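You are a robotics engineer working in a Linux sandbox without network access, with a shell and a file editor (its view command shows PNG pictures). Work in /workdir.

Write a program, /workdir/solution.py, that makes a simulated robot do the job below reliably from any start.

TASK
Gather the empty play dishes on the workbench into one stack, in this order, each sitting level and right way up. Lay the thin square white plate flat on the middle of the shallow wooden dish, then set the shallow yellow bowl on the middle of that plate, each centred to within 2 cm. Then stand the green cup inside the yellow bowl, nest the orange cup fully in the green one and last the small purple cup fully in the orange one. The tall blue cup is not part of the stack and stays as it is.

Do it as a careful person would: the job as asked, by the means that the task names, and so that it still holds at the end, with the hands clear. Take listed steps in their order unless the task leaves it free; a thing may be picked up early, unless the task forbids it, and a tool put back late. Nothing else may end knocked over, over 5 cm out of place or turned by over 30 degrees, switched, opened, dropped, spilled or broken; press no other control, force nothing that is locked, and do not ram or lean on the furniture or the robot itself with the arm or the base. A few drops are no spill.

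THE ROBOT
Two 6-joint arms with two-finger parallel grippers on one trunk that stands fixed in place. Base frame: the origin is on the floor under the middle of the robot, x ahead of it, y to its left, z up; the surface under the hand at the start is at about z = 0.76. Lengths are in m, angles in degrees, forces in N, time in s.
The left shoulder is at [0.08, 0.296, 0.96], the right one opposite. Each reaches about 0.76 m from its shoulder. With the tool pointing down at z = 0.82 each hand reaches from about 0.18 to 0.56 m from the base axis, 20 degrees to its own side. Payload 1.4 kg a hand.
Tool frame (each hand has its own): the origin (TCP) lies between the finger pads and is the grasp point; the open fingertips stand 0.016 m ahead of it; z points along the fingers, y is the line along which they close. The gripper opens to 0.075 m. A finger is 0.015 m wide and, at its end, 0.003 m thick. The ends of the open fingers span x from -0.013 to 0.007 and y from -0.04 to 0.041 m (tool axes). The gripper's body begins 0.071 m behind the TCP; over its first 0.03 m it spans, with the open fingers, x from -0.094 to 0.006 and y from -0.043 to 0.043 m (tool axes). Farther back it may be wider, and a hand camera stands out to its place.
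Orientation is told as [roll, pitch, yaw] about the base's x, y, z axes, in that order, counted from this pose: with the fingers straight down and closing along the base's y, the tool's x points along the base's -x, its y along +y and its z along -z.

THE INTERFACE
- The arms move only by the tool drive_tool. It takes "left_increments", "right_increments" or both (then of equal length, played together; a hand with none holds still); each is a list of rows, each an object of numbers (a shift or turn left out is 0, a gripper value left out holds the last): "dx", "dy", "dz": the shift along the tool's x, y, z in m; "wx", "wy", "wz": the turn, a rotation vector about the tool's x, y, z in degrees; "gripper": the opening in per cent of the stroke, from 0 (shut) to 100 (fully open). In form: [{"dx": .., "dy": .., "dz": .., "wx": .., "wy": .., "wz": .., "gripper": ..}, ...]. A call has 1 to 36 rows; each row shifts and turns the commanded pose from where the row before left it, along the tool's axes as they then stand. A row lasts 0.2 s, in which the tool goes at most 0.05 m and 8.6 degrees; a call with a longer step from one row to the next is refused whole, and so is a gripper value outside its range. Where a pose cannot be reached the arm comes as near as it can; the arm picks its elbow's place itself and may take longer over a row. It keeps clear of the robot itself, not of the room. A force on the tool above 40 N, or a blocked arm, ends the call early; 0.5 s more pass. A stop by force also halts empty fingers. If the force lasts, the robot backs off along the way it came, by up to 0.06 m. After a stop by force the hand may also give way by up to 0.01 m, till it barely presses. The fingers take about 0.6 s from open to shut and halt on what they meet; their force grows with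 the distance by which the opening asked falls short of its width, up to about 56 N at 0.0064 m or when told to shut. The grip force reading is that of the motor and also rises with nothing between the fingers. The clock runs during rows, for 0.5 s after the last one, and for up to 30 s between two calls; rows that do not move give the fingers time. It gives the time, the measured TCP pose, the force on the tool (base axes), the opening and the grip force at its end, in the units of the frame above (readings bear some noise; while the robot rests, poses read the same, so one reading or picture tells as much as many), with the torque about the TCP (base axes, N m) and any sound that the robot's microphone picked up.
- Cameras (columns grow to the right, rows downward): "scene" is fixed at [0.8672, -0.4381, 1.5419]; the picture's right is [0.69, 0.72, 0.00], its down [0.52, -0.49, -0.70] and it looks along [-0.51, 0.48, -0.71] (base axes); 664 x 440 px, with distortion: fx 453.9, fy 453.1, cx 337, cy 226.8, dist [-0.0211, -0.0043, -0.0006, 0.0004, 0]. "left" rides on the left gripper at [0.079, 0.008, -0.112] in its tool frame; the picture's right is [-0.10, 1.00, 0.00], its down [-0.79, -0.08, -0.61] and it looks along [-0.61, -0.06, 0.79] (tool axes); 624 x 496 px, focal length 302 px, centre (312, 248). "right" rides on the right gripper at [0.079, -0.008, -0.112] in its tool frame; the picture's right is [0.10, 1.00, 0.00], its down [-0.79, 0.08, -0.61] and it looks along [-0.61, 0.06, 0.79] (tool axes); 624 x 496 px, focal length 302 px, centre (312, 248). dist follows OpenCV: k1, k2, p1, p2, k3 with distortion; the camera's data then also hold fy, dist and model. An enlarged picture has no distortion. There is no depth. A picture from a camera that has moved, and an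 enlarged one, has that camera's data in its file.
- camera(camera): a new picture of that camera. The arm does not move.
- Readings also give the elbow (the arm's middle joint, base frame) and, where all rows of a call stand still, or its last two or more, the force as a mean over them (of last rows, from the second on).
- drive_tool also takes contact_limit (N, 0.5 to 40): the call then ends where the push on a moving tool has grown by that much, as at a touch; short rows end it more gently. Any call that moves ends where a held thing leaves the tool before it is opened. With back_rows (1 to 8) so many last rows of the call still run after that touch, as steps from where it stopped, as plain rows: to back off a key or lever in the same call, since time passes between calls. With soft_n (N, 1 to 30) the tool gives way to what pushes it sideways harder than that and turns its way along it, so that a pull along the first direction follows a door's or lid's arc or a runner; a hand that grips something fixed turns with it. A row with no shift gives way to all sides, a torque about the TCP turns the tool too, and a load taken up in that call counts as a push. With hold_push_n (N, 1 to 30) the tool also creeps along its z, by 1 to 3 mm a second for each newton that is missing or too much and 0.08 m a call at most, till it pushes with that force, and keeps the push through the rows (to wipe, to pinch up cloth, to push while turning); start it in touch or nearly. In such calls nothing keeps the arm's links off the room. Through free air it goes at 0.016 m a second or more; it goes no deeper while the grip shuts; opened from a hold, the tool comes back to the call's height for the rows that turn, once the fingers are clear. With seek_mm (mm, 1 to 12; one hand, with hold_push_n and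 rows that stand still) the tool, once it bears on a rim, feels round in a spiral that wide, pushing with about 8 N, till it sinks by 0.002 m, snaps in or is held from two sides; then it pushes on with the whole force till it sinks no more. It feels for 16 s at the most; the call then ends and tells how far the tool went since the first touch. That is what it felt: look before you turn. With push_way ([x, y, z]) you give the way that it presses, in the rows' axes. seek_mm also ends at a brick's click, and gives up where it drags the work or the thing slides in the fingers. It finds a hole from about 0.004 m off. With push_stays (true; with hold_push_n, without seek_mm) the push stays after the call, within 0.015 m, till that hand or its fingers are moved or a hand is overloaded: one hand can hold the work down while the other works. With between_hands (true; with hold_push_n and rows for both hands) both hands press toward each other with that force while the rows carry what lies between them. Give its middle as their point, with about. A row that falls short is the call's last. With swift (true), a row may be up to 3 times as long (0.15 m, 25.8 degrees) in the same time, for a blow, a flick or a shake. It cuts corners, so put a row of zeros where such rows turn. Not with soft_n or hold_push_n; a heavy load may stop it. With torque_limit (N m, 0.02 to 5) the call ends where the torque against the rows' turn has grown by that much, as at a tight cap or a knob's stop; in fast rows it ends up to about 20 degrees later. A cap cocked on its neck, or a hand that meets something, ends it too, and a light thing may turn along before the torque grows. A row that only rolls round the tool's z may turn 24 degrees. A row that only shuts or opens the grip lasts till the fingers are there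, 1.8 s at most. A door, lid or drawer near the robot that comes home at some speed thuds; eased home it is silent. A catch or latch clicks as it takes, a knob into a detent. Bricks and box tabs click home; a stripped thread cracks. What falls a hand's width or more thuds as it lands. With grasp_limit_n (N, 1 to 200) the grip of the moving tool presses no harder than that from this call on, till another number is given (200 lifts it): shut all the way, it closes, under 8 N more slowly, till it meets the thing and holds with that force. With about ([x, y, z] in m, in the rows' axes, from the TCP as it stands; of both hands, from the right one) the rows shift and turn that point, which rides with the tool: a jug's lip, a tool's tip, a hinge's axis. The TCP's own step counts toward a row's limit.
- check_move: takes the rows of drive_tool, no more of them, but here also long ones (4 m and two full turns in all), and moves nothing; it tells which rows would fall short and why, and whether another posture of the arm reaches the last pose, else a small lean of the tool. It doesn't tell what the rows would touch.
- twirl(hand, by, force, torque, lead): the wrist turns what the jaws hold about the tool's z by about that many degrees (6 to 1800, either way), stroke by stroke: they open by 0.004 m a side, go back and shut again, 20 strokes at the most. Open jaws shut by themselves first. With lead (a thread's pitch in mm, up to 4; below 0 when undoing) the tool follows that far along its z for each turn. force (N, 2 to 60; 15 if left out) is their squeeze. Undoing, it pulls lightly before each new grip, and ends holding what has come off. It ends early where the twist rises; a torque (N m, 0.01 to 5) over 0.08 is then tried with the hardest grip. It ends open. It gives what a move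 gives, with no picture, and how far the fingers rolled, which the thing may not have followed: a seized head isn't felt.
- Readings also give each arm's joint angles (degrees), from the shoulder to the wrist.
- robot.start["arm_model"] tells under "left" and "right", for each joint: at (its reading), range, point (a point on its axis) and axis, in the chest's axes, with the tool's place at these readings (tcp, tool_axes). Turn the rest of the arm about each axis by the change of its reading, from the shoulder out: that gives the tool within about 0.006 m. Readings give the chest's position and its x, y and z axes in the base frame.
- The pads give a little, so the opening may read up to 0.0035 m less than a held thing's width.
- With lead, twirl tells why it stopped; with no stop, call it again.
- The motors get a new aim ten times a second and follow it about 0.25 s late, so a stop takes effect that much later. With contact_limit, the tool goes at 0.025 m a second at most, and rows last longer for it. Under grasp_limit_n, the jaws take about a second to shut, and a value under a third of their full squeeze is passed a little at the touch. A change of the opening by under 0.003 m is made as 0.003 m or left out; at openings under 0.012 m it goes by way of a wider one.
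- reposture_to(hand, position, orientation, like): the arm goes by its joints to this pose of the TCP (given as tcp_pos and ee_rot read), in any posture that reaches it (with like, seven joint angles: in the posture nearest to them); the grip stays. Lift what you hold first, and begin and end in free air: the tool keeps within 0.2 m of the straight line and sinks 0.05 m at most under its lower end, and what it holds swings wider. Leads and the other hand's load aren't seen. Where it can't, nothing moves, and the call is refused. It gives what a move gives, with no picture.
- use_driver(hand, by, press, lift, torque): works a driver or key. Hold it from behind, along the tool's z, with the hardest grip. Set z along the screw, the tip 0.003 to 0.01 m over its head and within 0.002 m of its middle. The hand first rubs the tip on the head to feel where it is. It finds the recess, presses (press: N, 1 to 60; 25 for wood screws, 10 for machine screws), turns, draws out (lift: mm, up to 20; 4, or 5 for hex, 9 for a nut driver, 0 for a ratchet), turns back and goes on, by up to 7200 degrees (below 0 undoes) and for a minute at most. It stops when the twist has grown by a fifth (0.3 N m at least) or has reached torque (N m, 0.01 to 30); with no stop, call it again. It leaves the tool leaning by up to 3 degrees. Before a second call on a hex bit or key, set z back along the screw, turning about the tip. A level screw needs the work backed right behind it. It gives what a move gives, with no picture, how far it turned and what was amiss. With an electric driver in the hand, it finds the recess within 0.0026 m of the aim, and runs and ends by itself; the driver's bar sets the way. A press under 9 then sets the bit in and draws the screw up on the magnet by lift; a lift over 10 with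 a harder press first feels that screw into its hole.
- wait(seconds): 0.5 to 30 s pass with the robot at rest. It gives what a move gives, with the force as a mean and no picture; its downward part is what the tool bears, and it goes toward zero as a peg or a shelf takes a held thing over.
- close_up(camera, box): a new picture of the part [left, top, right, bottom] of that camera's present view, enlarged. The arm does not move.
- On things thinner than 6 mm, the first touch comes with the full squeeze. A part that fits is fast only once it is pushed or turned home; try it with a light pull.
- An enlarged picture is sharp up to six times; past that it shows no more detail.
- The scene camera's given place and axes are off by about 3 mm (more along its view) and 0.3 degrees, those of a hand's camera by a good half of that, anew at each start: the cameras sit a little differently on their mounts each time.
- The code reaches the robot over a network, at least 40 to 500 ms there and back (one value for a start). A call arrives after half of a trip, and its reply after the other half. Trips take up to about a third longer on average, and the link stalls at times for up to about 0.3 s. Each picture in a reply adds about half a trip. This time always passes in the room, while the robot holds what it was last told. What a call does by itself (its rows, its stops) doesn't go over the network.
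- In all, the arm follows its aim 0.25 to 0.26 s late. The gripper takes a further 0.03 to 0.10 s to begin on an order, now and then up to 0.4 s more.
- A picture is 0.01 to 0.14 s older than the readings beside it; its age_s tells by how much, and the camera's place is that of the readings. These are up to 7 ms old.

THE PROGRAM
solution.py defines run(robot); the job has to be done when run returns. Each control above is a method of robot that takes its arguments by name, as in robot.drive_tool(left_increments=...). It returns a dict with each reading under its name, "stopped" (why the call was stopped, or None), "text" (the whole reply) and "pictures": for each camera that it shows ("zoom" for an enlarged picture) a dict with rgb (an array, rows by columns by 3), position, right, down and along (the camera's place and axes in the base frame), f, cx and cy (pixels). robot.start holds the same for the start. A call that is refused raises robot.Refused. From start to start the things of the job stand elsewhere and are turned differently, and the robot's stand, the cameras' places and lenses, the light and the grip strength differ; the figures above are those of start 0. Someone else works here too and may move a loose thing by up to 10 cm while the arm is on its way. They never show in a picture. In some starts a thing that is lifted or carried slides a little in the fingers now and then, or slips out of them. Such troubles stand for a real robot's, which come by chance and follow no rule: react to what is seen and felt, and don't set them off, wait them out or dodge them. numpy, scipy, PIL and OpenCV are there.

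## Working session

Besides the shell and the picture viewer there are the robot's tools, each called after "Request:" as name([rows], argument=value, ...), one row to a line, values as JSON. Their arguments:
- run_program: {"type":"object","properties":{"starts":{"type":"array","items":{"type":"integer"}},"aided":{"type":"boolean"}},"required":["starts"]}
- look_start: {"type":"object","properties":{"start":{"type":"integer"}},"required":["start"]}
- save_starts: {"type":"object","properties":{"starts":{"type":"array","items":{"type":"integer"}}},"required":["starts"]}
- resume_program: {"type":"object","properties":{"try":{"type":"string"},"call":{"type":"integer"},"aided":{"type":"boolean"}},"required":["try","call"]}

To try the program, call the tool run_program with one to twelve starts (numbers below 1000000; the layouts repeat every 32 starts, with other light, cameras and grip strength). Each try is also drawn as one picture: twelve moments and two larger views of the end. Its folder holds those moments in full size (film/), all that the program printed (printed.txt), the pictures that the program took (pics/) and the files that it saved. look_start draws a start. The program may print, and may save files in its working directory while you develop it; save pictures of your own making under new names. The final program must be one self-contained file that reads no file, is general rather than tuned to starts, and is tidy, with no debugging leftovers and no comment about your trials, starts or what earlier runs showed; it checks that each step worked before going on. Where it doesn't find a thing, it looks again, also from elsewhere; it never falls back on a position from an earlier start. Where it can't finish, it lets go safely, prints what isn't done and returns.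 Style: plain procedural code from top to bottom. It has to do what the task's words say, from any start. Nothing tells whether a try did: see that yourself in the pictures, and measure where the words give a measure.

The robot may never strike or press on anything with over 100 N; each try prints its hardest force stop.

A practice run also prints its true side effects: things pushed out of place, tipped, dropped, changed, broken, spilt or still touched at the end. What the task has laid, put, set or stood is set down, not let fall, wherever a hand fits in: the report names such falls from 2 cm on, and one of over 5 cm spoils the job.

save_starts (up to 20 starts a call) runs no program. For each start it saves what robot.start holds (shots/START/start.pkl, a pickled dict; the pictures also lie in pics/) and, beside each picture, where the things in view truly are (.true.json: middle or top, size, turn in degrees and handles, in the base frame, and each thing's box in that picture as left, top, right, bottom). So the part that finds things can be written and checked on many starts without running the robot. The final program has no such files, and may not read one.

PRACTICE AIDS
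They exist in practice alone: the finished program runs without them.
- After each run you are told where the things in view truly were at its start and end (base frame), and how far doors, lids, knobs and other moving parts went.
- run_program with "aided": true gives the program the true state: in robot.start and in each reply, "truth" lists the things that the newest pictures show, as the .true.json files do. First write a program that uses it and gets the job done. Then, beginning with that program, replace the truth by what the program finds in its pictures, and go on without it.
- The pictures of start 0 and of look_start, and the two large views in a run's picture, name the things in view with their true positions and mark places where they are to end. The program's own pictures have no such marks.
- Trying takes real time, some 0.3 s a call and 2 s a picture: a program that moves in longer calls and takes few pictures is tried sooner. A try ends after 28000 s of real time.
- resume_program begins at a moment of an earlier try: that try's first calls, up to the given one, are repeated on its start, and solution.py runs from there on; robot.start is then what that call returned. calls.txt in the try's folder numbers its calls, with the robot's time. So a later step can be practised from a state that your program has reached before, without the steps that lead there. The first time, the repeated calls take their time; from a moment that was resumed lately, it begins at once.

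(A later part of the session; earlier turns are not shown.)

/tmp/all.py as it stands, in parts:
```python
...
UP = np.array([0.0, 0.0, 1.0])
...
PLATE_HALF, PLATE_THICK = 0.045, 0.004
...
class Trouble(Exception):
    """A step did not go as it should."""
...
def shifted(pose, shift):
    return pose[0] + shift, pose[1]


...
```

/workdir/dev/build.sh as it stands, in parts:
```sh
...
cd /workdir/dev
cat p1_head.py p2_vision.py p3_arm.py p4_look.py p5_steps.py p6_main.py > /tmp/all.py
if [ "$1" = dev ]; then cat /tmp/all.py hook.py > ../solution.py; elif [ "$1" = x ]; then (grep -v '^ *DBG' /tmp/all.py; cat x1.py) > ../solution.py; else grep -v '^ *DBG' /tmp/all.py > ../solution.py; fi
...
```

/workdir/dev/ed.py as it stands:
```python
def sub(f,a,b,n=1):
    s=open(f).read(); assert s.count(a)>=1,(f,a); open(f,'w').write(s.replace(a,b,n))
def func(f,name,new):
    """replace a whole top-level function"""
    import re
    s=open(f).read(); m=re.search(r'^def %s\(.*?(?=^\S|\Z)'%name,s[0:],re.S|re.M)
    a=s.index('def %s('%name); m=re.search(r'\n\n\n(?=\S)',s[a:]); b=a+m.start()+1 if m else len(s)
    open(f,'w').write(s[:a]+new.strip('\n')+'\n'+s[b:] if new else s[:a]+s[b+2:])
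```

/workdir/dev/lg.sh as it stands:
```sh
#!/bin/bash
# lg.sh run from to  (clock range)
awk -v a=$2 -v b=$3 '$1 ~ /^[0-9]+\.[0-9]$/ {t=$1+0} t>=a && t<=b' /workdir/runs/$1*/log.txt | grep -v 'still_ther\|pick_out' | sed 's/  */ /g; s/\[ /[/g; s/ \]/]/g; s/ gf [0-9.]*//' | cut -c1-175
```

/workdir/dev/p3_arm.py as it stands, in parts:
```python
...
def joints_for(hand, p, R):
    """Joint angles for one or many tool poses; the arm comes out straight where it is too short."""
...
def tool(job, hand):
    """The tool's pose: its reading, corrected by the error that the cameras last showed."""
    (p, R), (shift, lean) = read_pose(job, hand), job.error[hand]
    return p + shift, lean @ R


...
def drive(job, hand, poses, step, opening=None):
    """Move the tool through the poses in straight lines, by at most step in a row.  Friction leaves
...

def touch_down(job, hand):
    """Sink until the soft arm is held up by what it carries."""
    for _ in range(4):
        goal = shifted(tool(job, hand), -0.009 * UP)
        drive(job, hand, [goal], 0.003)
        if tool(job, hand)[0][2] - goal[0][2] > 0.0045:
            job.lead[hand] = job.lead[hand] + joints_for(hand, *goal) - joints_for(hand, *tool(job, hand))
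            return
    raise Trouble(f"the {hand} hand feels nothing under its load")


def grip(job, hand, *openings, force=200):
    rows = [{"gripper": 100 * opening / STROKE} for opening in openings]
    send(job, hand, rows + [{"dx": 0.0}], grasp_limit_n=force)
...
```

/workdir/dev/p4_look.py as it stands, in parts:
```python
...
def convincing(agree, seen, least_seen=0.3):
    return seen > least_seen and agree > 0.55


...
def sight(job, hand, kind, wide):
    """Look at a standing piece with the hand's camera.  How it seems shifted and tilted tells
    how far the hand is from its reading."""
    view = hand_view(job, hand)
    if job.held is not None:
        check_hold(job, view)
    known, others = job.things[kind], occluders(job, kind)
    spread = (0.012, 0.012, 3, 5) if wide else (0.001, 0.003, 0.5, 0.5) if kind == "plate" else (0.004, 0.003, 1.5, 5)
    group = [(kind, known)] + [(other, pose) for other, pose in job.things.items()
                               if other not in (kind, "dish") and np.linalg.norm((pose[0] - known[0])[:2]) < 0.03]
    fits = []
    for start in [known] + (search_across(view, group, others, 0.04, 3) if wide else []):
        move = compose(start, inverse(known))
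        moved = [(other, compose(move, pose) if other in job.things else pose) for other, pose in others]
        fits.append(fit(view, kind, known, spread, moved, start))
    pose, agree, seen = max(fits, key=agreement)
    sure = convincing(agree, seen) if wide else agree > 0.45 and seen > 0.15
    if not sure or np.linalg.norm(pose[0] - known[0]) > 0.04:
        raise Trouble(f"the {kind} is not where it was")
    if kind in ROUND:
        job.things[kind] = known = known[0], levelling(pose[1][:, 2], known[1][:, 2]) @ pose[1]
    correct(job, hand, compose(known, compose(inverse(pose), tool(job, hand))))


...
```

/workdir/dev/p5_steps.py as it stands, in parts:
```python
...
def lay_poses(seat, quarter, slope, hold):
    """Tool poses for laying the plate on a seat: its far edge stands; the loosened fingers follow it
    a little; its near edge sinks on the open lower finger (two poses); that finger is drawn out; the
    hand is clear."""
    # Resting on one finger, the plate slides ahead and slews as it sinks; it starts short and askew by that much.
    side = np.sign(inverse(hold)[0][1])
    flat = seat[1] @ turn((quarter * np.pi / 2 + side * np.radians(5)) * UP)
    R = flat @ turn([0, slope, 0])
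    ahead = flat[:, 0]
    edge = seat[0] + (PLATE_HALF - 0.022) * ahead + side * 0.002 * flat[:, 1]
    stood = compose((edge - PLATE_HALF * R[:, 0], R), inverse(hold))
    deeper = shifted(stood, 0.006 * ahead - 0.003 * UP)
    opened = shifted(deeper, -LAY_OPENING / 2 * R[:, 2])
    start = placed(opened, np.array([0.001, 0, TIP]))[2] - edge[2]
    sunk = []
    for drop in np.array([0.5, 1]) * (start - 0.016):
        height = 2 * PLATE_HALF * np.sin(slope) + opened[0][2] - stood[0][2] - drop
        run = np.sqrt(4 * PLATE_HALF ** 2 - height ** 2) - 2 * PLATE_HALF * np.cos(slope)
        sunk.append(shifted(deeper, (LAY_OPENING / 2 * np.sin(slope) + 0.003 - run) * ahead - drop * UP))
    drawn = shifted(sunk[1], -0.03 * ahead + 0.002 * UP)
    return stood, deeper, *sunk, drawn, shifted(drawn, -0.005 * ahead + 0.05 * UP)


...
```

View /tmp/a.png

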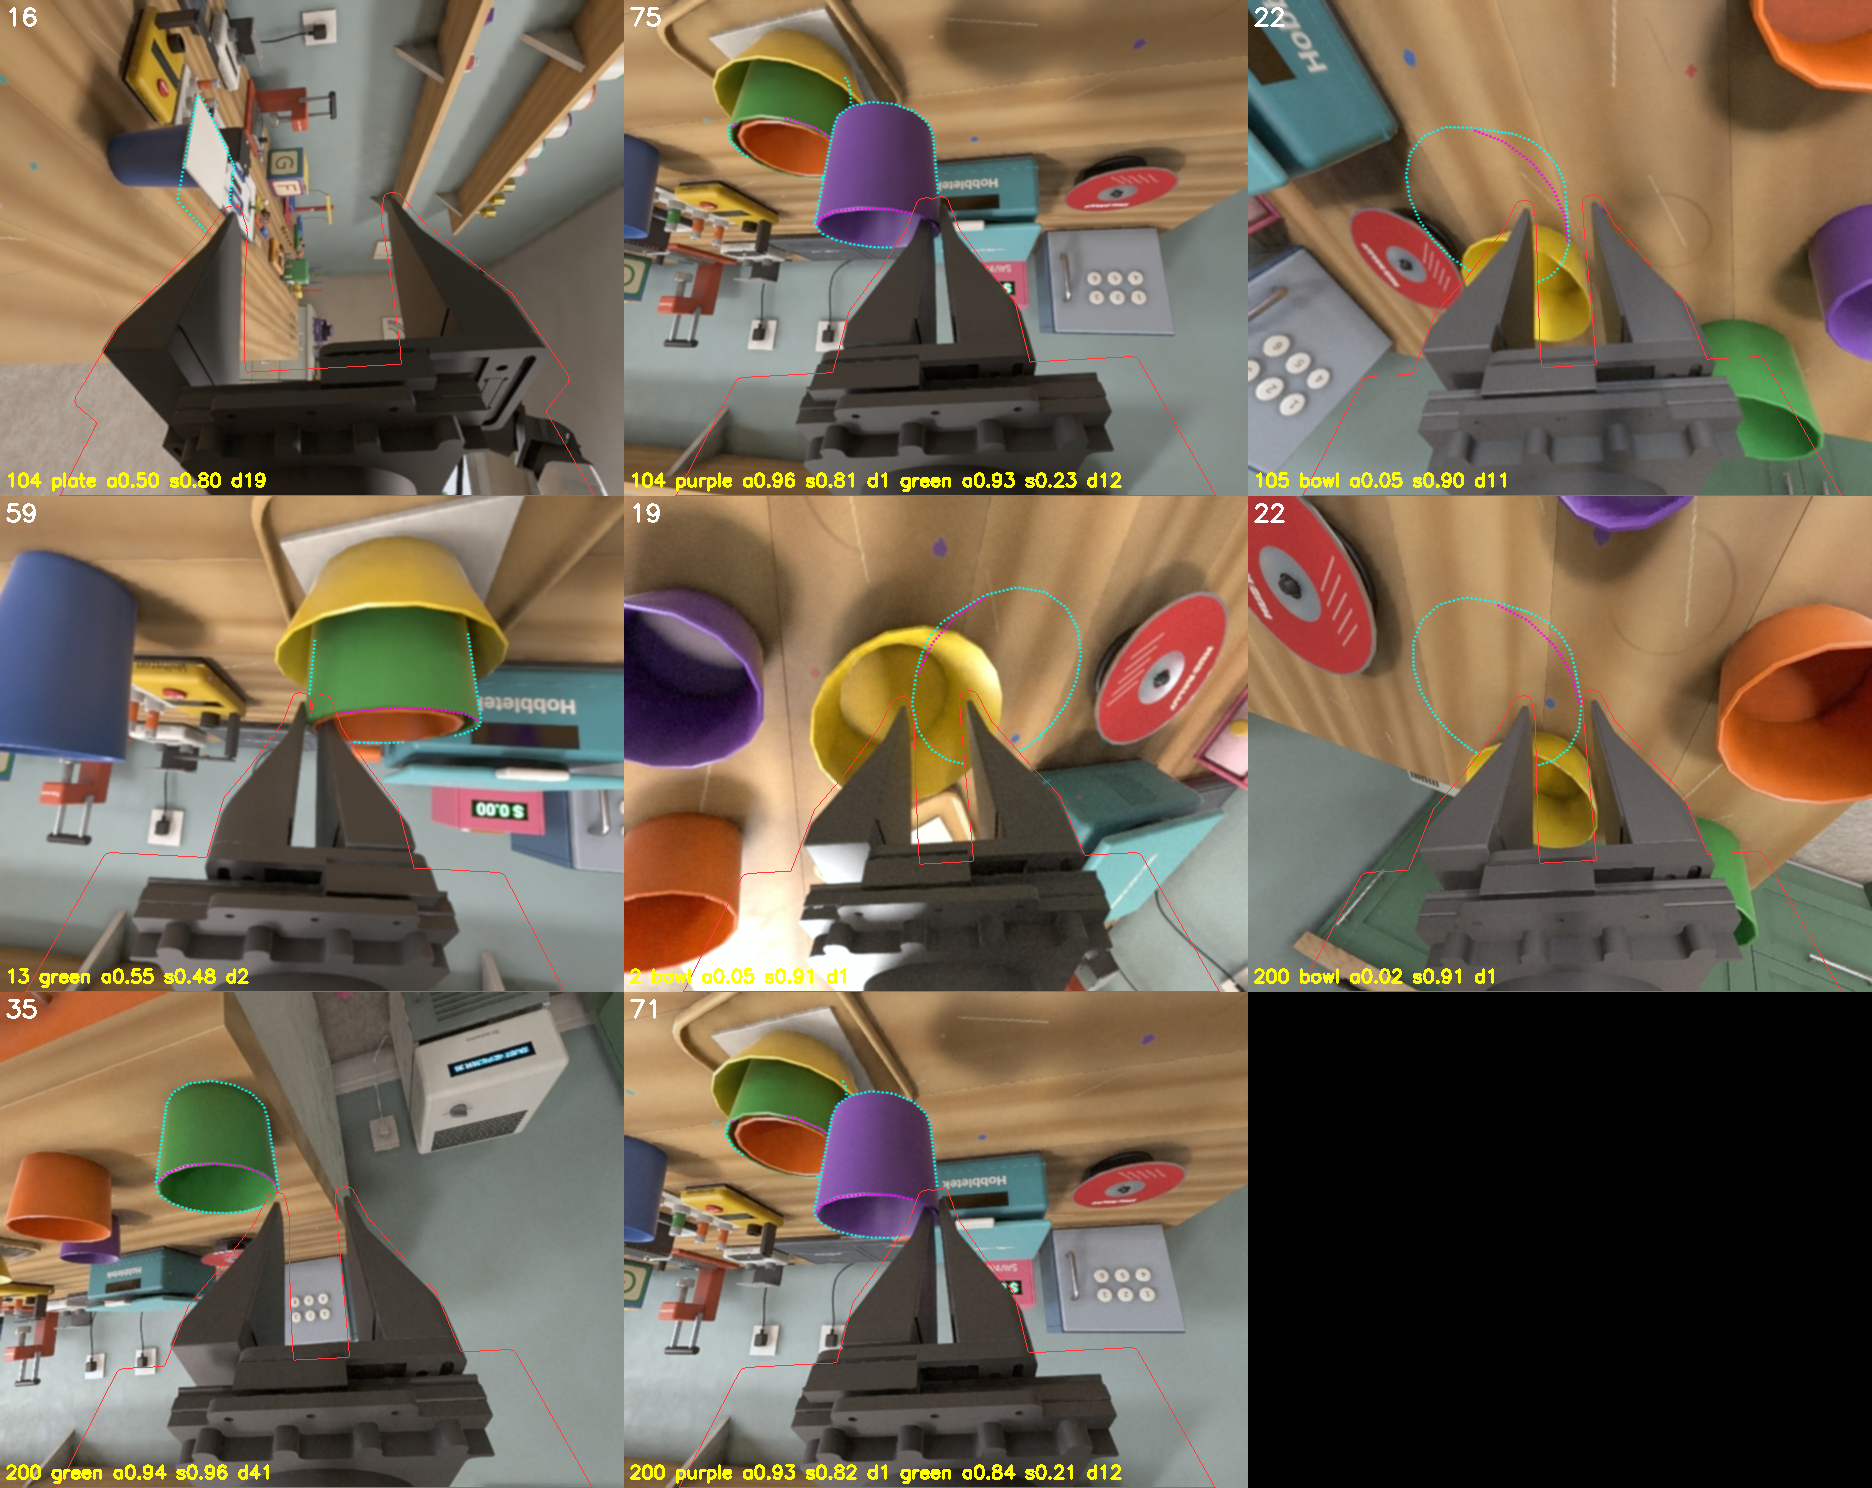

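```bash
cd /workdir/dev; cat t27.py; python3 t27.py 044; ./lg.sh 048_start105 45 92 | cut -c1-170
```

```text
import sys,pickle,glob,re
exec(open('/workdir/dev/show.py').read().split("if __name__")[0])
np.set_printoptions(precision=1,suppress=True,linewidth=200)
best=lambda L:max(L,key=lambda x:x['result'][1])
rows=[]
for run in sorted(sum((glob.glob(f'/workdir/runs/{a}*') for a in sys.argv[1:]),[])):
    try: log=pickle.load(open(run+'/fits.pkl','rb'))
    except Exception: continue
    W=[e for e in log if e['by']=='watch_plate' and e['kind']=='plate']
    if not W: continue
    n=W[-1]['n']; w=best([e for e in W if e['n']==n]); R=w['result'][0][1]
    after=[e for e in log if e['n']>n and e['kind']=='plate' and e['by'] in('still_there','measure')]
    dish=[e for e in log if e['n']>n and e['kind']=='dish']
    if not after or not dish: continue
    a=best([e for e in after if e['n']==after[0]['n']]); d=best([e for e in dish if e['n']==dish[0]['n']])
    ahead=unit(R[:,2]*[1,1,0]); side=np.cross(UP,ahead); slope=tilt_of(R)
    est=a['result'][0][0]-d['result'][0][0]
    tr=np.array(a['T']['plate']['centre'])-a['T']['dish']['centre'] if a['T'] else est
    cam=unit((w['pos']-d['result'][0][0])); ch=unit(cam*[1,1,0])
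    # which side is the hand on
    at=[l for l in open(run+'/log.txt') if 'let_plate_down:grip' in l]
    at=np.array(re.search(r'at \[(.*?)\]',at[0]).group(1).split(),float)/1000 if at else d['result'][0][0]
    sg=np.sign((at-d['result'][0][0])@side)
    verr=(placed(w['result'][0],0.002*UP)-d['result'][0][0]-(np.array(w['T']['plate']['centre'])-w['T']['dish']['centre']+0.006*UP)) if w['T'] else np.zeros(3)
    yaw=(np.degrees(yaw_of(a['result'][0][1])-np.arctan2(ahead[1],ahead[0]))+45)%90-45
    print(f"{run[-12:]:>13} slope {slope:.0f} final ahead {tr@ahead*1000:5.1f} tohand {tr@side*sg*1000:5.1f} |{np.hypot(*tr[:2])*1000:3.0f}| yaw {yaw*sg:5.1f} | watch err ahead {verr@ahead*1000:5.1f} tohand {verr@side*sg*1000:5.1f} z {verr[2]*1000:5.1f} | est err {np.hypot(*(est-tr)[:2])*1000:.0f}")
    rows.append([tr@ahead*1000,tr@side*sg*1000,yaw*sg])
print(np.mean(rows,0),np.std(rows,0))
 044_start102 slope 47 final ahead   4.6 tohand   2.1 |  5| yaw -15.2 | watch err ahead  -0.0 tohand  -0.2 z  -0.6 | est err 0
 044_start103 slope 56 final ahead   7.8 tohand  -2.7 |  8| yaw  -9.8 | watch err ahead  -0.3 tohand   0.9 z  -1.2 | est err 0
 044_start104 slope 47 final ahead   6.3 tohand   6.3 |  9| yaw -13.4 | watch err ahead   0.7 tohand  -2.3 z  -2.4 | est err 1
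 044_start105 slope 61 final ahead   9.7 tohand   2.5 | 10| yaw -11.0 | watch err ahead  -1.4 tohand  -0.6 z  -1.1 | est err 1
 /044_start13 slope 40 final ahead   4.2 tohand   2.7 |  5| yaw -14.4 | watch err ahead   1.1 tohand  -1.9 z  -1.4 | est err 1
 044_start221 slope 54 final ahead  -7.2 tohand  -0.1 |  7| yaw -11.3 | watch err ahead  -0.4 tohand  -0.7 z  -1.9 | est err 1
 044_start222 slope 60 final ahead   4.2 tohand   4.8 |  6| yaw -17.9 | watch err ahead  -1.8 tohand   0.2 z  -0.6 | est err 1
 044_start238 slope 52 final ahead   4.8 tohand   1.6 |  5| yaw -13.7 | watch err ahead  -1.1 tohand  -1.2 z  -0.7 | est err 1
[  4.3   2.1 -13.3] [4.7 2.6 2.4]
 49.3 lay_plate:travel l rows 25 at [496. 22.7 886.4] miss [-1. -0.7 3.2] F [-0.5 0.8 2.4] open 3.0 q [-25 31 91 17 -24 -18] 
 v016 watch_plat plate a 0.48 s 0.84 dp [-11. 4.2 1.1] dr [-1.1 1.1 1.4] | true [515. -12. 863.] tilt 61 err [-4. 4.3 -13.9]
 v016 watch_plat plate a 0.95 s 0.84 dp [-18.2 6.6 1.1] dr [-0.6 -0. 1.1] | true [515. -12. 863.] tilt 61 err [-11.2 6.6 -14.]
 v016 watch_plat plate a 0.95 s 0.84 dp [-18.2 6.6 1.1] dr [-0.6 -0. 1.1] | true [515. -12. 863.] tilt 61 err [-11.2 6.6 -14.]
 error left [-7.5 16.4 -21.4] [1.9 4.8 1.]
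 v016 watch_plat dish a 0.76 s 0.85 dp [-0.2 0.1 0.3] dr [0.1 0.1 -0.] | true [530. -9. 766.] tilt 0 err [-4.5 -0.2 -0.2]
 51.9 lay_plate:reach l rows 6 at [495.4 23.7 856.7] miss [-1.6 0.3 -2.4] F [-6.7 2.3 -0.5] open 3.0 q [-25 39 86 17 -24 -16] 
 53.0 lay_plate:reach l rows 2 at [497.9 23.3 859.6] miss [0.9 -0.1 0.5] F [-2.6 0.4 0.7] open 3.0 q [-25 39 85 17 -24 -16] 
 v017 watch_plat plate a 0.99 s 0.86 dp [0.3 -0.5 -0.1] dr [0.1 0.1 -0.] | true [534. -18. 835.] tilt 62 err [-10. 6.2 -14.2]
 v017 watch_plat plate a 0.99 s 0.86 dp [0.3 -0.5 -0.1] dr [0.1 0.1 -0.] | true [534. -18. 835.] tilt 62 err [-10. 6.2 -14.2]
 v017 watch_plat plate a 0.99 s 0.86 dp [0.3 -0.5 -0.1] dr [0.1 0.1 -0.] | true [534. -18. 835.] tilt 62 err [-10. 6.2 -14.2]
 error left [-7. 15.7 -21.3] [2. 4.9 1.]
 v017 watch_plat dish a 0.69 s 0.89 dp [-0.1 0.1 0.3] dr [0.1 0.1 0.1] | true [530. -9. 766.] tilt 0 err [-4.5 -0.1 -0.2]
 55.0 lay_plate:reach l rows 3 at [498.3 22.5 852.4] miss [1.3 -0.8 2.2] F [0.3 -0.8 1.9] open 3.0 q [-25 39 87 15 -24 -16] 
 56.2 lay_plate:reach l rows 2 at [494.3 24. 847.] miss [-2.7 0.7 -3.2] F [-1. 0.6 0.9] open 3.0 q [-25 39 87 16 -24 -16] 
 57.3 lay_plate:reach l rows 2 at [497.6 23. 849.7] miss [0.6 -0.3 -0.5] F [4.1 -3.1 -1.3] open 3.0 q [-25 39 87 15 -25 -16] 
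 59.0 lay_plate:touch_down l rows 5 at [499.3 22.1 845.4] miss [1.7 -0.9 4.7] F [0.3 -0.5 1.6] open 3.0 q [-25 40 87 13 -25 -16] 
 error left [-7. 15.7 -25.5] [2. 4.9 1.]
 60.6 lay_plate:drive l rows 4 at [498.1 24.5 851.6] miss [1.1 1.2 0.4] F [-3.5 1.2 -1.9] open 3.0 q [-25 39 86 16 -24 -16] 
 v018 watch_plat plate a 0.98 s 0.85 dp [-1.1 1.1 0.1] dr [-0.1 0.2 0.1] | true [534. -16. 830.] tilt 62 err [-11. 7.5 -17.2]
 v018 watch_plat plate a 0.98 s 0.85 dp [-1.1 1.1 0.1] dr [-0.1 0.2 0.1] | true [534. -16. 830.] tilt 62 err [-11. 7.5 -17.2]
 v018 watch_plat plate a 0.98 s 0.85 dp [-1.1 1.1 0.1] dr [-0.1 0.2 0.1] | true [534. -16. 830.] tilt 62 err [-11. 7.5 -17.2]
 error left [-8.1 16.9 -25.4] [1.9 5.1 1.1]
 v018 watch_plat dish a 0.69 s 0.88 dp [-0.1 0.1 0.3] dr [0.1 0.1 0.1] | true [530. -9. 766.] tilt 0 err [-4.5 -0.1 -0.2]
 62.4 lay_plate:reach l rows 2 at [498.2 22. 853.6] miss [1.2 -1.3 5.4] F [-4.8 1.3 0.5] open 3.0 q [-25 39 86 16 -24 -16] 
 63.8 lay_plate:reach l rows 3 at [497. 24.1 846.] miss [0. 0.8 -2.2] F [-1.8 0.2 1.2] open 3.0 q [-25 39 86 15 -24 -16] 
 64.9 lay_plate:reach l rows 2 at [494.6 23.4 846.9] miss [-2.4 0.1 -1.3] F [0.7 0.2 -1.8] open 3.0 q [-25 39 86 17 -24 -16] 
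 66.0 lay_plate:reach l rows 2 at [498.3 22.6 848.6] miss [1.3 -0.7 0.4] F [4.6 -1.2 -1.] open 3.0 q [-25 39 86 16 -24 -15] 
 67.6 lay_plate:drive l rows 4 at [498.2 22.7 844.2] miss [1.2 -0.6 3.] F [-0.7 -0.4 1.5] open 3.0 q [-25 40 87 14 -24 -16] 
 68.7 let_plate_down:grip l rows 2 at [497.3 22.3 842.2] miss [0.3 -1. 1.] F [-2.6 0.8 1.2] open 3.7 q [-25 40 87 14 -24 -16] 
 70.1 let_plate_down:grip l rows 2 at [496.1 23.8 839.7] miss [-0.9 0.5 -1.5] F [2.6 -0.7 1.6] open 3.9 q [-25 40 87 15 -24 -16] 
 71.8 let_plate_down:grip l rows 3 at [496.7 22.8 840.1] miss [-0.3 -0.5 -1.1] F [-0.1 0.4 0.7] open 13.6 q [-25 40 87 14 -24 -16] 
 73.2 let_plate_down:drive l rows 3 at [495. 19.6 840.1] miss [0.4 1.8 -0.1] F [-0.9 1.4 1.3] open 13.6 q [-25 40 87 14 -24 -16] 
 74.9 let_plate_down:grip l rows 5 at [494.9 19.3 839.9] miss [0.3 1.5 -0.3] F [-2.3 1. -0.9] open 49.7 q [-25 40 87 14 -24 -17] 
 77.8 let_plate_down:drive l rows 11 at [502.9 31.3 811.6] miss [1.6 -2.1 3.9] F [-0.5 -0.3 1.5] open 49.7 q [-24 43 89 9 -25 -15] 
 79.2 let_plate_down:reach l rows 3 at [501. 34.4 803.5] miss [-0.3 1. -1.2] F [1.6 0. 1.8] open 49.7 q [-23 43 90 8 -25 -14] 
 81.7 let_plate_down:drive l rows 9 at [512.7 60.3 804.9] miss [-0.5 -0.7 -1.8] F [-4.8 0.8 0.2] open 49.7 q [-20 44 88 11 -27 -12] 
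 83.5 let_plate_down:drive l rows 5 at [515.2 66. 855.3] miss [0. 0.4 -1.4] F [-0.2 -0.7 -2.7] open 49.7 q [-19 40 83 21 -28 -11] 
 91.4 park:travel l rows 36 at [338.5 510.4 1054.6] miss [52.2 -16. -14.2] F [-0.3 -0.5 -1.4] open 49.7 q [38 2 81 67 -8 -3] 
```

```bash
cd /workdir/dev; cat > /tmp/e.py <<'E'
exec(open('/workdir/dev/ed.py').read())
func('p3_arm.py','touch_down','''def touch_down(job, hand):
    """Sink until the soft arm, held up by what it carries, lags by more than friction accounts for."""
    height = tool(job, hand)[0][2]
    for _ in range(8):
        drive(job, hand, [shifted(tool(job, hand), -0.005 * UP)], 0.003)
        height -= 0.005
        pose = tool(job, hand)
        lag = pose[0][2] - height
        if lag > 0.0075:
            job.lead[hand] = job.lead[hand] + joints_for(hand, *shifted(pose, -lag * UP)) - joints_for(hand, *pose)
            return
    raise Trouble(f"the {hand} hand feels nothing under its load")
''')
sub('p5_steps.py','side * np.radians(5)) * UP)','side * np.radians(9)) * UP)')
sub('p5_steps.py','edge = seat[0] + (PLATE_HALF - 0.022) * ahead + side * 0.002 * flat[:, 1]','edge = seat[0] + (PLATE_HALF - 0.022) * ahead')
sub('p4_look.py','sure = convincing(agree, seen) if wide else agree > 0.45 and seen > 0.15','sure = convincing(agree, seen, 0.18 if agree > 0.75 else 0.3) if wide else agree > 0.45 and seen > 0.15')
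E
python3 /tmp/e.py; ./build.sh dev
```

```text
1623 ../solution.py
```

Request:
run_program(starts=[241,201,202,203,204,205,206,207], aided=true)

```text
start 241: the program ran to its end; ended at 439 s after 243 calls; force stops 0; side effects: none; picture: runs/049_start241/film.png
truly, at the start (base frame, m): art tile middle [0.55, -0.25, 0.862], turned 90.0 degrees; coin dish middle [0.528, -0.004, 0.766], turned -160.0 degrees; bubble trough middle [0.539, 0.18, 0.781], turned -177.0 degrees; big nesting cup middle [0.383, 0.143, 0.79], turned -4.0 degrees; bubble cup top [0.539, 0.18, 0.764], turned -177.0 degrees; middle nesting cup middle [0.383, -0.144, 0.788], turned -54.0 degrees; nest cup top [0.383, 0.143, 0.764], turned -4.0 degrees; small nesting cup middle [0.369, -0.021, 0.786], turned -68.0 degrees; nest cup top [0.383, -0.144, 0.764], turned -54.0 degrees; plastic cup middle [0.55, -0.25, 0.81], turned 90.0 degrees
truly, at the end (base frame, m): art tile middle [0.541, -0.008, 0.766], turned -160.0 degrees; coin dish middle [0.528, -0.004, 0.766], turned -160.0 degrees; bubble trough middle [0.538, -0.01, 0.789], turned 158.0 degrees; big nesting cup middle [0.538, -0.01, 0.807], turned -39.0 degrees; bubble cup top [0.538, -0.01, 0.772], turned 158.0 degrees; middle nesting cup middle [0.537, -0.01, 0.809], turned -141.0 degrees; nest cup top [0.538, -0.01, 0.781], turned -39.0 degrees; small nesting cup middle [0.536, -0.01, 0.811], turned -160.0 degrees; nest cup top [0.537, -0.011, 0.784], turned -141.0 degrees
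truly, parts that move: cell tester test button slides from 0 (shut) to 3 (open) mm: -0 at the start, -0 to -0 on the way, -0 at the end; disc polisher lid turns from 0 (shut) to 100 (open) degrees: -0 at the start, -0 to -0 on the way, -0 at the end; disc polisher crank turns from 0 (shut) to 360 (open) degrees: 0 at the start, 0 to 0 on the way, 0 at the end; cell tester contact flap turns from 0 (shut) to 115 (open) degrees: -0 at the start, -0 to -0 on the way, -0 at the end; circuit board contact flap turns from 0 (shut) to 115 (open) degrees: -0 at the start, -0 to -0 on the way, -0 at the end; orange bench drawer slides from 0 (shut) to 400 (open) mm: 0 at the start, 0 to 0 on the way, 0 at the end; toy safe number button slides from 0 (shut) to 3 (open) mm: -0 at the start, -0 to -0 on the way, -0 at the end
190s v34 Trying again: the green is not where it was.
439s v76 The stack is complete.

start 201: the program ran to its end; ended at 357 s after 186 calls; force stops 0; side effects: none; picture: runs/049_start201/film.png
truly, at the start (base frame, m): art tile middle [0.55, -0.25, 0.862], turned 90.0 degrees; coin dish middle [0.53, -0.009, 0.766], turned 162.0 degrees; bubble trough middle [0.554, 0.225, 0.781], turned 170.0 degrees; big nesting cup middle [0.428, 0.395, 0.79], turned -7.0 degrees; bubble cup top [0.554, 0.225, 0.764], turned 170.0 degrees; middle nesting cup middle [0.392, 0.166, 0.788], turned 36.0 degrees; nest cup top [0.428, 0.395, 0.764], turned -7.0 degrees; small nesting cup middle [0.367, 0.296, 0.786], turned -4.0 degrees; nest cup top [0.392, 0.166, 0.764], turned 36.0 degrees; plastic cup middle [0.55, -0.25, 0.81], turned 90.0 degrees; rechargeable cell middle [0.647, -0.345, 0.791], turned -90.0 degrees; game disc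 middle [0.69, 0.276, 0.791], turned -90.0 degrees
truly, at the end (base frame, m): art tile middle [0.526, -0.002, 0.766], turned 64.0 degrees; coin dish middle [0.53, -0.008, 0.766], turned 162.0 degrees; bubble trough middle [0.532, -0.007, 0.789], turned 142.0 degrees; big nesting cup middle [0.531, -0.007, 0.807], turned 37.0 degrees; bubble cup top [0.532, -0.007, 0.772], turned 142.0 degrees; middle nesting cup middle [0.532, -0.008, 0.809], turned 115.0 degrees; nest cup top [0.532, -0.006, 0.781], turned 37.0 degrees; small nesting cup middle [0.531, -0.008, 0.811], turned -123.0 degrees
truly, parts that move: cell tester test button slides from 0 (shut) to 3 (open) mm: -0 at the start, -0 to -0 on the way, -0 at the end; circuit board contact flap turns from 0 (shut) to 115 (open) degrees: -0 at the start, -0 to -0 on the way, -0 at the end; cell tester contact flap turns from 0 (shut) to 115 (open) degrees: -0 at the start, -0 to -0 on the way, -0 at the end; disc polisher crank turns from 0 (shut) to 360 (open) degrees: 0 at the start, 0 to 0 on the way, 0 at the end; disc polisher lid turns from 0 (shut) to 100 (open) degrees: -0 at the start, -0 to -0 on the way, -0 at the end; circuit board power switch turns from 0 (shut) to 50 (open) degrees: -0 at the start, -0 to -0 on the way, -0 at the end; orange bench drawer slides from 0 (shut) to 400 (open) mm: 0 at the start, 0 to 0 on the way, 0 at the end; toy safe door turns from 0 (shut) to 110 (open) degrees: 0 at the start, 0 to 0 on the way, 0 at the end
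357s v62 The stack is complete.

start 202: the program ran to its end; ended at 486 s after 283 calls; force stops 0; side effects: none; picture: runs/049_start202/film.png
truly, at the start (base frame, m): art tile middle [0.55, -0.25, 0.862], turned 90.0 degrees; coin dish middle [0.519, -0.071, 0.766], turned -67.0 degrees; bubble trough middle [0.55, 0.11, 0.781], turned 90.0 degrees; big nesting cup middle [0.48, 0.234, 0.79], turned -80.0 degrees; bubble cup top [0.55, 0.11, 0.764], turned 90.0 degrees; middle nesting cup middle [0.357, -0.028, 0.788], turned 82.0 degrees; nest cup top [0.48, 0.234, 0.764], turned -80.0 degrees; small nesting cup middle [0.374, 0.08, 0.786], turned -99.0 degrees; nest cup top [0.357, -0.028, 0.764], turned 82.0 degrees; plastic cup middle [0.55, -0.25, 0.81], turned 90.0 degrees
truly, at the end (base frame, m): art tile middle [0.527, -0.063, 0.766], turned 112.0 degrees; coin dish middle [0.519, -0.071, 0.766], turned -67.0 degrees; bubble trough middle [0.528, -0.063, 0.789], turned 66.0 degrees; big nesting cup middle [0.527, -0.063, 0.807], turned -32.0 degrees; middle nesting cup middle [0.526, -0.063, 0.809], turned 3.0 degrees; nest cup top [0.528, -0.063, 0.781], turned -32.0 degrees; small nesting cup middle [0.525, -0.064, 0.811], turned -115.0 degrees; nest cup top [0.527, -0.063, 0.785], turned 3.0 degrees
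truly, parts that move: disc polisher lid turns from 0 (shut) to 100 (open) degrees: -0 at the start, -0 to -0 on the way, -0 at the end; counting coin bank reset button slides from 0 (shut) to 3 (open) mm: -0 at the start, -0 to -0 on the way, -0 at the end; disc polisher crank turns from 0 (shut) to 360 (open) degrees: 0 at the start, 0 to 0 on the way, 0 at the end; cell tester test button slides from 0 (shut) to 3 (open) mm: -0 at the start, -0 to -0 on the way, -0 at the end; cell tester contact flap turns from 0 (shut) to 115 (open) degrees: -0 at the start, -0 to -0 on the way, -0 at the end; orange bench drawer slides from 0 (shut) to 400 (open) mm: 0 at the start, 0 to 0 on the way, 0 at the end; yellow bench drawer slides from 0 (shut) to 400 (open) mm: 0 at the start, 0 to 0 on the way, 0 at the end; circuit board contact flap turns from 0 (shut) to 115 (open) degrees: -0 at the start, -0 to -0 on the way, -0 at the end
486s v76 The stack is complete.

start 203: the program ran to its end; ended at 426 s after 219 calls; force stops 0; side effects: none; picture: runs/049_start203/film.png
truly, at the start (base frame, m): art tile middle [0.55, -0.25, 0.862], turned 90.0 degrees; coin dish middle [0.506, 0.174, 0.766], turned -94.0 degrees; bubble trough middle [0.549, 0.31, 0.781], turned -177.0 degrees; big nesting cup middle [0.409, 0.329, 0.79], turned -169.0 degrees; bubble cup top [0.549, 0.31, 0.764], turned -177.0 degrees; middle nesting cup middle [0.372, 0.087, 0.788], turned 46.0 degrees; nest cup top [0.409, 0.329, 0.764], turned -169.0 degrees; small nesting cup middle [0.376, 0.229, 0.786], turned 152.0 degrees; nest cup top [0.372, 0.087, 0.764], turned 46.0 degrees; plastic cup middle [0.55, -0.25, 0.81], turned 90.0 degrees; rechargeable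 cell middle [0.647, -0.345, 0.791], turned -90.0 degrees; game disc middle [0.69, 0.249, 0.791], turned -90.0 degrees; cell tester test button middle [0.66, -0.25, 0.789], slid to -0.0 (shut 0.0, open 0.003); disc stand middle [0.69, 0.249, 0.778], turned 90.0 degrees; rechargeable cell middle [0.689, -0.345, 0.791], turned -90.0 degrees
truly, at the end (base frame, m): art tile middle [0.517, 0.166, 0.766], turned 178.0 degrees; coin dish middle [0.506, 0.174, 0.766], turned -94.0 degrees; bubble trough middle [0.515, 0.169, 0.789], turned 163.0 degrees; big nesting cup middle [0.515, 0.17, 0.807], turned 136.0 degrees; bubble cup top [0.515, 0.169, 0.772], turned 163.0 degrees; middle nesting cup middle [0.514, 0.171, 0.809], turned 54.0 degrees; nest cup top [0.515, 0.169, 0.781], turned 136.0 degrees; small nesting cup middle [0.513, 0.172, 0.811], turned -86.0 degrees; nest cup top [0.514, 0.17, 0.784], turned 54.0 degrees
truly, parts that move: cell tester test button slides from 0 (shut) to 3 (open) mm: -0 at the start, -0 to -0 on the way, -0 at the end; disc polisher lid turns from 0 (shut) to 100 (open) degrees: -0 at the start, -0 to -0 on the way, -0 at the end; disc polisher crank turns from 0 (shut) to 360 (open) degrees: 0 at the start, 0 to 0 on the way, 0 at the end; counting coin bank reset button slides from 0 (shut) to 3 (open) mm: -0 at the start, -0 to -0 on the way, -0 at the end; toy safe number button slides from 0 (shut) to 3 (open) mm: -0 at the start, -0 to -0 on the way, -0 at the end; cell tester contact flap turns from 0 (shut) to 115 (open) degrees: -0 at the start, -0 to -0 on the way, -0 at the end; orange bench drawer slides from 0 (shut) to 400 (open) mm: 0 at the start, 0 to 0 on the way, 0 at the end; yellow bench drawer slides from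 0 (shut) to 400 (open) mm: 0 at the start, 0 to 0 on the way, 0 at the end
426s v73 The stack is complete.

start 204: the program ran to its end; ended at 395 s after 227 calls; force stops 0; side effects: none; picture: runs/049_start204/film.png
truly, at the start (base frame, m): art tile middle [0.6, -0.25, 0.862], turned 90.0 degrees; coin dish middle [0.566, 0.007, 0.766], turned -121.0 degrees; bubble trough middle [0.593, 0.246, 0.781], turned -121.0 degrees; big nesting cup middle [0.511, 0.403, 0.79], turned 104.0 degrees; bubble cup top [0.593, 0.246, 0.764], turned -121.0 degrees; middle nesting cup middle [0.421, 0.08, 0.788], turned -4.0 degrees; nest cup top [0.511, 0.403, 0.764], turned 104.0 degrees; small nesting cup middle [0.422, 0.179, 0.786], turned 133.0 degrees; nest cup top [0.421, 0.08, 0.764], turned -4.0 degrees; plastic cup middle [0.6, -0.25, 0.81], turned 90.0 degrees
truly, at the end (base frame, m): art tile middle [0.574, -0.004, 0.766], turned 153.0 degrees; coin dish middle [0.566, 0.007, 0.766], turned -121.0 degrees; bubble trough middle [0.571, 0.002, 0.789], turned -123.0 degrees; big nesting cup middle [0.57, 0.002, 0.807], turned 100.0 degrees; bubble cup top [0.571, 0.002, 0.772], turned -123.0 degrees; middle nesting cup middle [0.57, 0.003, 0.809], turned -66.0 degrees; nest cup top [0.571, 0.002, 0.781], turned 100.0 degrees; small nesting cup middle [0.57, 0.002, 0.811], turned 42.0 degrees; nest cup top [0.571, 0.003, 0.785], turned -66.0 degrees
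truly, parts that move: cell tester test button slides from 0 (shut) to 3 (open) mm: -0 at the start, -0 to -0 on the way, -0 at the end; disc polisher crank turns from 0 (shut) to 360 (open) degrees: 0 at the start, 0 to 0 on the way, 0 at the end; cell tester contact flap turns from 0 (shut) to 115 (open) degrees: -0 at the start, -0 to -0 on the way, -0 at the end; disc polisher lid turns from 0 (shut) to 100 (open) degrees: -0 at the start, -0 to -0 on the way, -0 at the end; circuit board contact flap turns from 0 (shut) to 115 (open) degrees: -0 at the start, -0 to -0 on the way, -0 at the end; orange bench drawer slides from 0 (shut) to 400 (open) mm: 0 at the start, 0 to 0 on the way, 0 at the end; toy safe number button slides from 0 (shut) to 3 (open) mm: -0 at the start, -0 to -0 on the way, -0 at the end; toy safe door turns from 0 (shut) to 110 (open) degrees: 0 at the start, 0 to 0 on the way, 0 at the end
395s v65 The stack is complete.

start 205: the program ran to its end; ended at 424 s after 213 calls; force stops 0; side effects: none; picture: runs/049_start205/film.png
truly, at the start (base frame, m): art tile middle [0.6, -0.3, 0.862], turned 90.0 degrees; coin dish middle [0.595, -0.114, 0.766], turned 1.0 degrees; bubble trough middle [0.6, 0.189, 0.781], turned 90.0 degrees; big nesting cup middle [0.499, 0.367, 0.79], turned 66.0 degrees; bubble cup top [0.6, 0.189, 0.764], turned 90.0 degrees; middle nesting cup middle [0.427, -0.051, 0.788], turned -120.0 degrees; nest cup top [0.499, 0.367, 0.764], turned 66.0 degrees; small nesting cup middle [0.5, 0.075, 0.786], turned 51.0 degrees; nest cup top [0.427, -0.051, 0.764], turned -120.0 degrees; plastic cup middle [0.6, -0.3, 0.81], turned 90.0 degrees
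truly, at the end (base frame, m): art tile middle [0.6, -0.117, 0.766], turned -171.0 degrees; coin dish middle [0.595, -0.114, 0.766], turned 1.0 degrees; bubble trough middle [0.607, -0.119, 0.789], turned 76.0 degrees; big nesting cup middle [0.607, -0.119, 0.807], turned 41.0 degrees; bubble cup top [0.607, -0.119, 0.772], turned 76.0 degrees; middle nesting cup middle [0.608, -0.12, 0.809], turned -83.0 degrees; nest cup top [0.606, -0.119, 0.781], turned 41.0 degrees; small nesting cup middle [0.608, -0.122, 0.811], turned 22.0 degrees; nest cup top [0.608, -0.12, 0.784], turned -83.0 degrees
truly, parts that move: cell tester test button slides from 0 (shut) to 3 (open) mm: -0 at the start, -0 to -0 on the way, -0 at the end; disc polisher crank turns from 0 (shut) to 360 (open) degrees: 0 at the start, 0 to 0 on the way, 0 at the end; cell tester contact flap turns from 0 (shut) to 115 (open) degrees: -0 at the start, -0 to -0 on the way, -0 at the end; disc polisher lid turns from 0 (shut) to 100 (open) degrees: -0 at the start, -0 to -0 on the way, -0 at the end; orange bench drawer slides from 0 (shut) to 400 (open) mm: 0 at the start, 0 to 0 on the way, 0 at the end; toy safe door turns from 0 (shut) to 110 (open) degrees: 0 at the start, 0 to 0 on the way, 0 at the end
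423s v66 The stack is complete.

start 206: the program ran to its end; ended at 362 s after 201 calls; force stops 0; side effects: none; picture: runs/049_start206/film.png
truly, at the start (base frame, m): art tile middle [0.212, -0.566, 0.862], turned 45.0 degrees; coin dish middle [0.395, -0.344, 0.766], turned 77.0 degrees; bubble trough middle [0.585, -0.199, 0.781], turned -36.0 degrees; big nesting cup middle [0.492, -0.035, 0.79], turned -26.0 degrees; bubble cup top [0.585, -0.199, 0.764], turned -36.0 degrees; middle nesting cup middle [0.318, -0.198, 0.788], turned 3.0 degrees; nest cup top [0.492, -0.035, 0.764], turned -26.0 degrees; small nesting cup middle [0.401, -0.136, 0.786], turned -73.0 degrees; nest cup top [0.318, -0.198, 0.764], turned 3.0 degrees; plastic cup middle [0.212, -0.566, 0.81], turned 45.0 degrees; cell tester test button middle [0.29, -0.643, 0.789], slid to -0.0 (shut 0.0, open 0.003); rechargeable cell middle [0.214, -0.701, 0.791], turned -135.0 degrees; cell tester contact flap middle [0.347, -0.7, 0.84], turned to -0.0 degrees (shut 0.0, open 115.0); rechargeable cell middle [0.243, -0.731, 0.791], turned -135.0 degrees; cell tester middle [0.318, -0.672, 0.798], turned -135.0 degrees; rechargeable cell middle [0.273, -0.761, 0.791], turned -135.0 degrees
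truly, at the end (base frame, m): art tile middle [0.393, -0.348, 0.766], turned 79.0 degrees; coin dish middle [0.395, -0.344, 0.766], turned 77.0 degrees; bubble trough middle [0.395, -0.351, 0.789], turned -145.0 degrees; big nesting cup middle [0.394, -0.35, 0.806], turned 125.0 degrees; middle nesting cup middle [0.393, -0.349, 0.808], turned -93.0 degrees; small nesting cup middle [0.392, -0.349, 0.81], turned 130.0 degrees; plastic cup middle [0.212, -0.566, 0.81], turned 46.0 degrees; disc polisher crank middle [0.442, -0.562, 0.822], turned to 0.0 degrees (shut 0.0, open 360.0); cell tester contact flap middle [0.347, -0.7, 0.84], turned to -0.0 degrees (shut 0.0, open 115.0); cell tester test button middle [0.29, -0.643, 0.789], slid to -0.0 (shut 0.0, open 0.003); disc polisher lid middle [0.511, -0.488, 0.849], turned to -0.0 degrees (shut 0.0, open 100.0); cell tester middle [0.318, -0.672, 0.798], turned -135.0 degrees; rechargeable cell middle [0.214, -0.701, 0.791], turned -135.0 degrees; rechargeable cell middle [0.243, -0.731, 0.791], turned -135.0 degrees; disc polisher middle [0.513, -0.491, 0.801], turned -135.0 degrees; rechargeable cell middle [0.273, -0.761, 0.791], turned -135.0 degrees
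truly, parts that move: cell tester test button slides from 0 (shut) to 3 (open) mm: -0 at the start, -0 to -0 on the way, -0 at the end; cell tester contact flap turns from 0 (shut) to 115 (open) degrees: -0 at the start, -0 to -0 on the way, -0 at the end; disc polisher crank turns from 0 (shut) to 360 (open) degrees: 0 at the start, 0 to 0 on the way, 0 at the end; disc polisher lid turns from 0 (shut) to 100 (open) degrees: -0 at the start, -0 to -0 on the way, -0 at the end; orange bench drawer slides from 0 (shut) to 400 (open) mm: 0 at the start, 0 to 0 on the way, 0 at the end; counting coin bank reset button slides from 0 (shut) to 3 (open) mm: -0 at the start, -0 to -0 on the way, -0 at the end; yellow bench drawer slides from 0 (shut) to 400 (open) mm: 0 at the start, 0 to 0 on the way, 0 at the end
362s v64 The stack is complete.

start 207: the program ran to its end; ended at 410 s after 210 calls; force stops 0; side effects: none; picture: runs/049_start207/film.png
truly, at the start (base frame, m): art tile middle [0.5, -0.2, 0.862], turned 90.0 degrees; coin dish middle [0.478, -0.019, 0.766], turned 156.0 degrees; bubble trough middle [0.483, 0.21, 0.781], turned 75.0 degrees; big nesting cup middle [0.352, 0.474, 0.79], turned 108.0 degrees; bubble cup top [0.483, 0.21, 0.764], turned 75.0 degrees; middle nesting cup middle [0.325, 0.038, 0.788], turned -92.0 degrees; nest cup top [0.352, 0.474, 0.764], turned 108.0 degrees; small nesting cup middle [0.346, 0.269, 0.786], turned 90.0 degrees; nest cup top [0.325, 0.038, 0.764], turned -92.0 degrees; plastic cup middle [0.5, -0.2, 0.81], turned 90.0 degrees; rechargeable cell middle [0.597, -0.295, 0.791], turned -90.0 degrees; cell tester test button middle [0.61, -0.2, 0.789], slid to -0.0 (shut 0.0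, open 0.003); rechargeable cell middle [0.639, -0.295, 0.791], turned -90.0 degrees; cell rack middle [0.66, -0.295, 0.769], turned -90.0 degrees; cell tester middle [0.65, -0.2, 0.798], turned -90.0 degrees; rechargeable cell middle [0.681, -0.295, 0.791], turned -90.0 degrees
truly, at the end (base frame, m): art tile middle [0.476, -0.027, 0.766], turned 74.0 degrees; coin dish middle [0.478, -0.019, 0.766], turned 157.0 degrees; bubble trough middle [0.473, -0.029, 0.789], turned 78.0 degrees; big nesting cup middle [0.473, -0.029, 0.807], turned 135.0 degrees; bubble cup top [0.473, -0.029, 0.772], turned 78.0 degrees; middle nesting cup middle [0.473, -0.029, 0.809], turned -98.0 degrees; nest cup top [0.473, -0.029, 0.781], turned 135.0 degrees; small nesting cup middle [0.473, -0.029, 0.811], turned 147.0 degrees; nest cup top [0.473, -0.028, 0.785], turned -98.0 degrees
truly, parts that move: cell tester test button slides from 0 (shut) to 3 (open) mm: -0 at the start, -0 to -0 on the way, -0 at the end; disc polisher lid turns from 0 (shut) to 100 (open) degrees: -0 at the start, -0 to -0 on the way, -0 at the end; disc polisher crank turns from 0 (shut) to 360 (open) degrees: 0 at the start, 0 to 0 on the way, 0 at the end; cell tester contact flap turns from 0 (shut) to 115 (open) degrees: -0 at the start, -0 to -0 on the way, -0 at the end; toy safe number button slides from 0 (shut) to 3 (open) mm: -0 at the start, -0 to -0 on the way, -0 at the end; orange bench drawer slides from 0 (shut) to 400 (open) mm: 0 at the start, 0 to 0 on the way, 0 at the end
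409s v68 The stack is complete.
```

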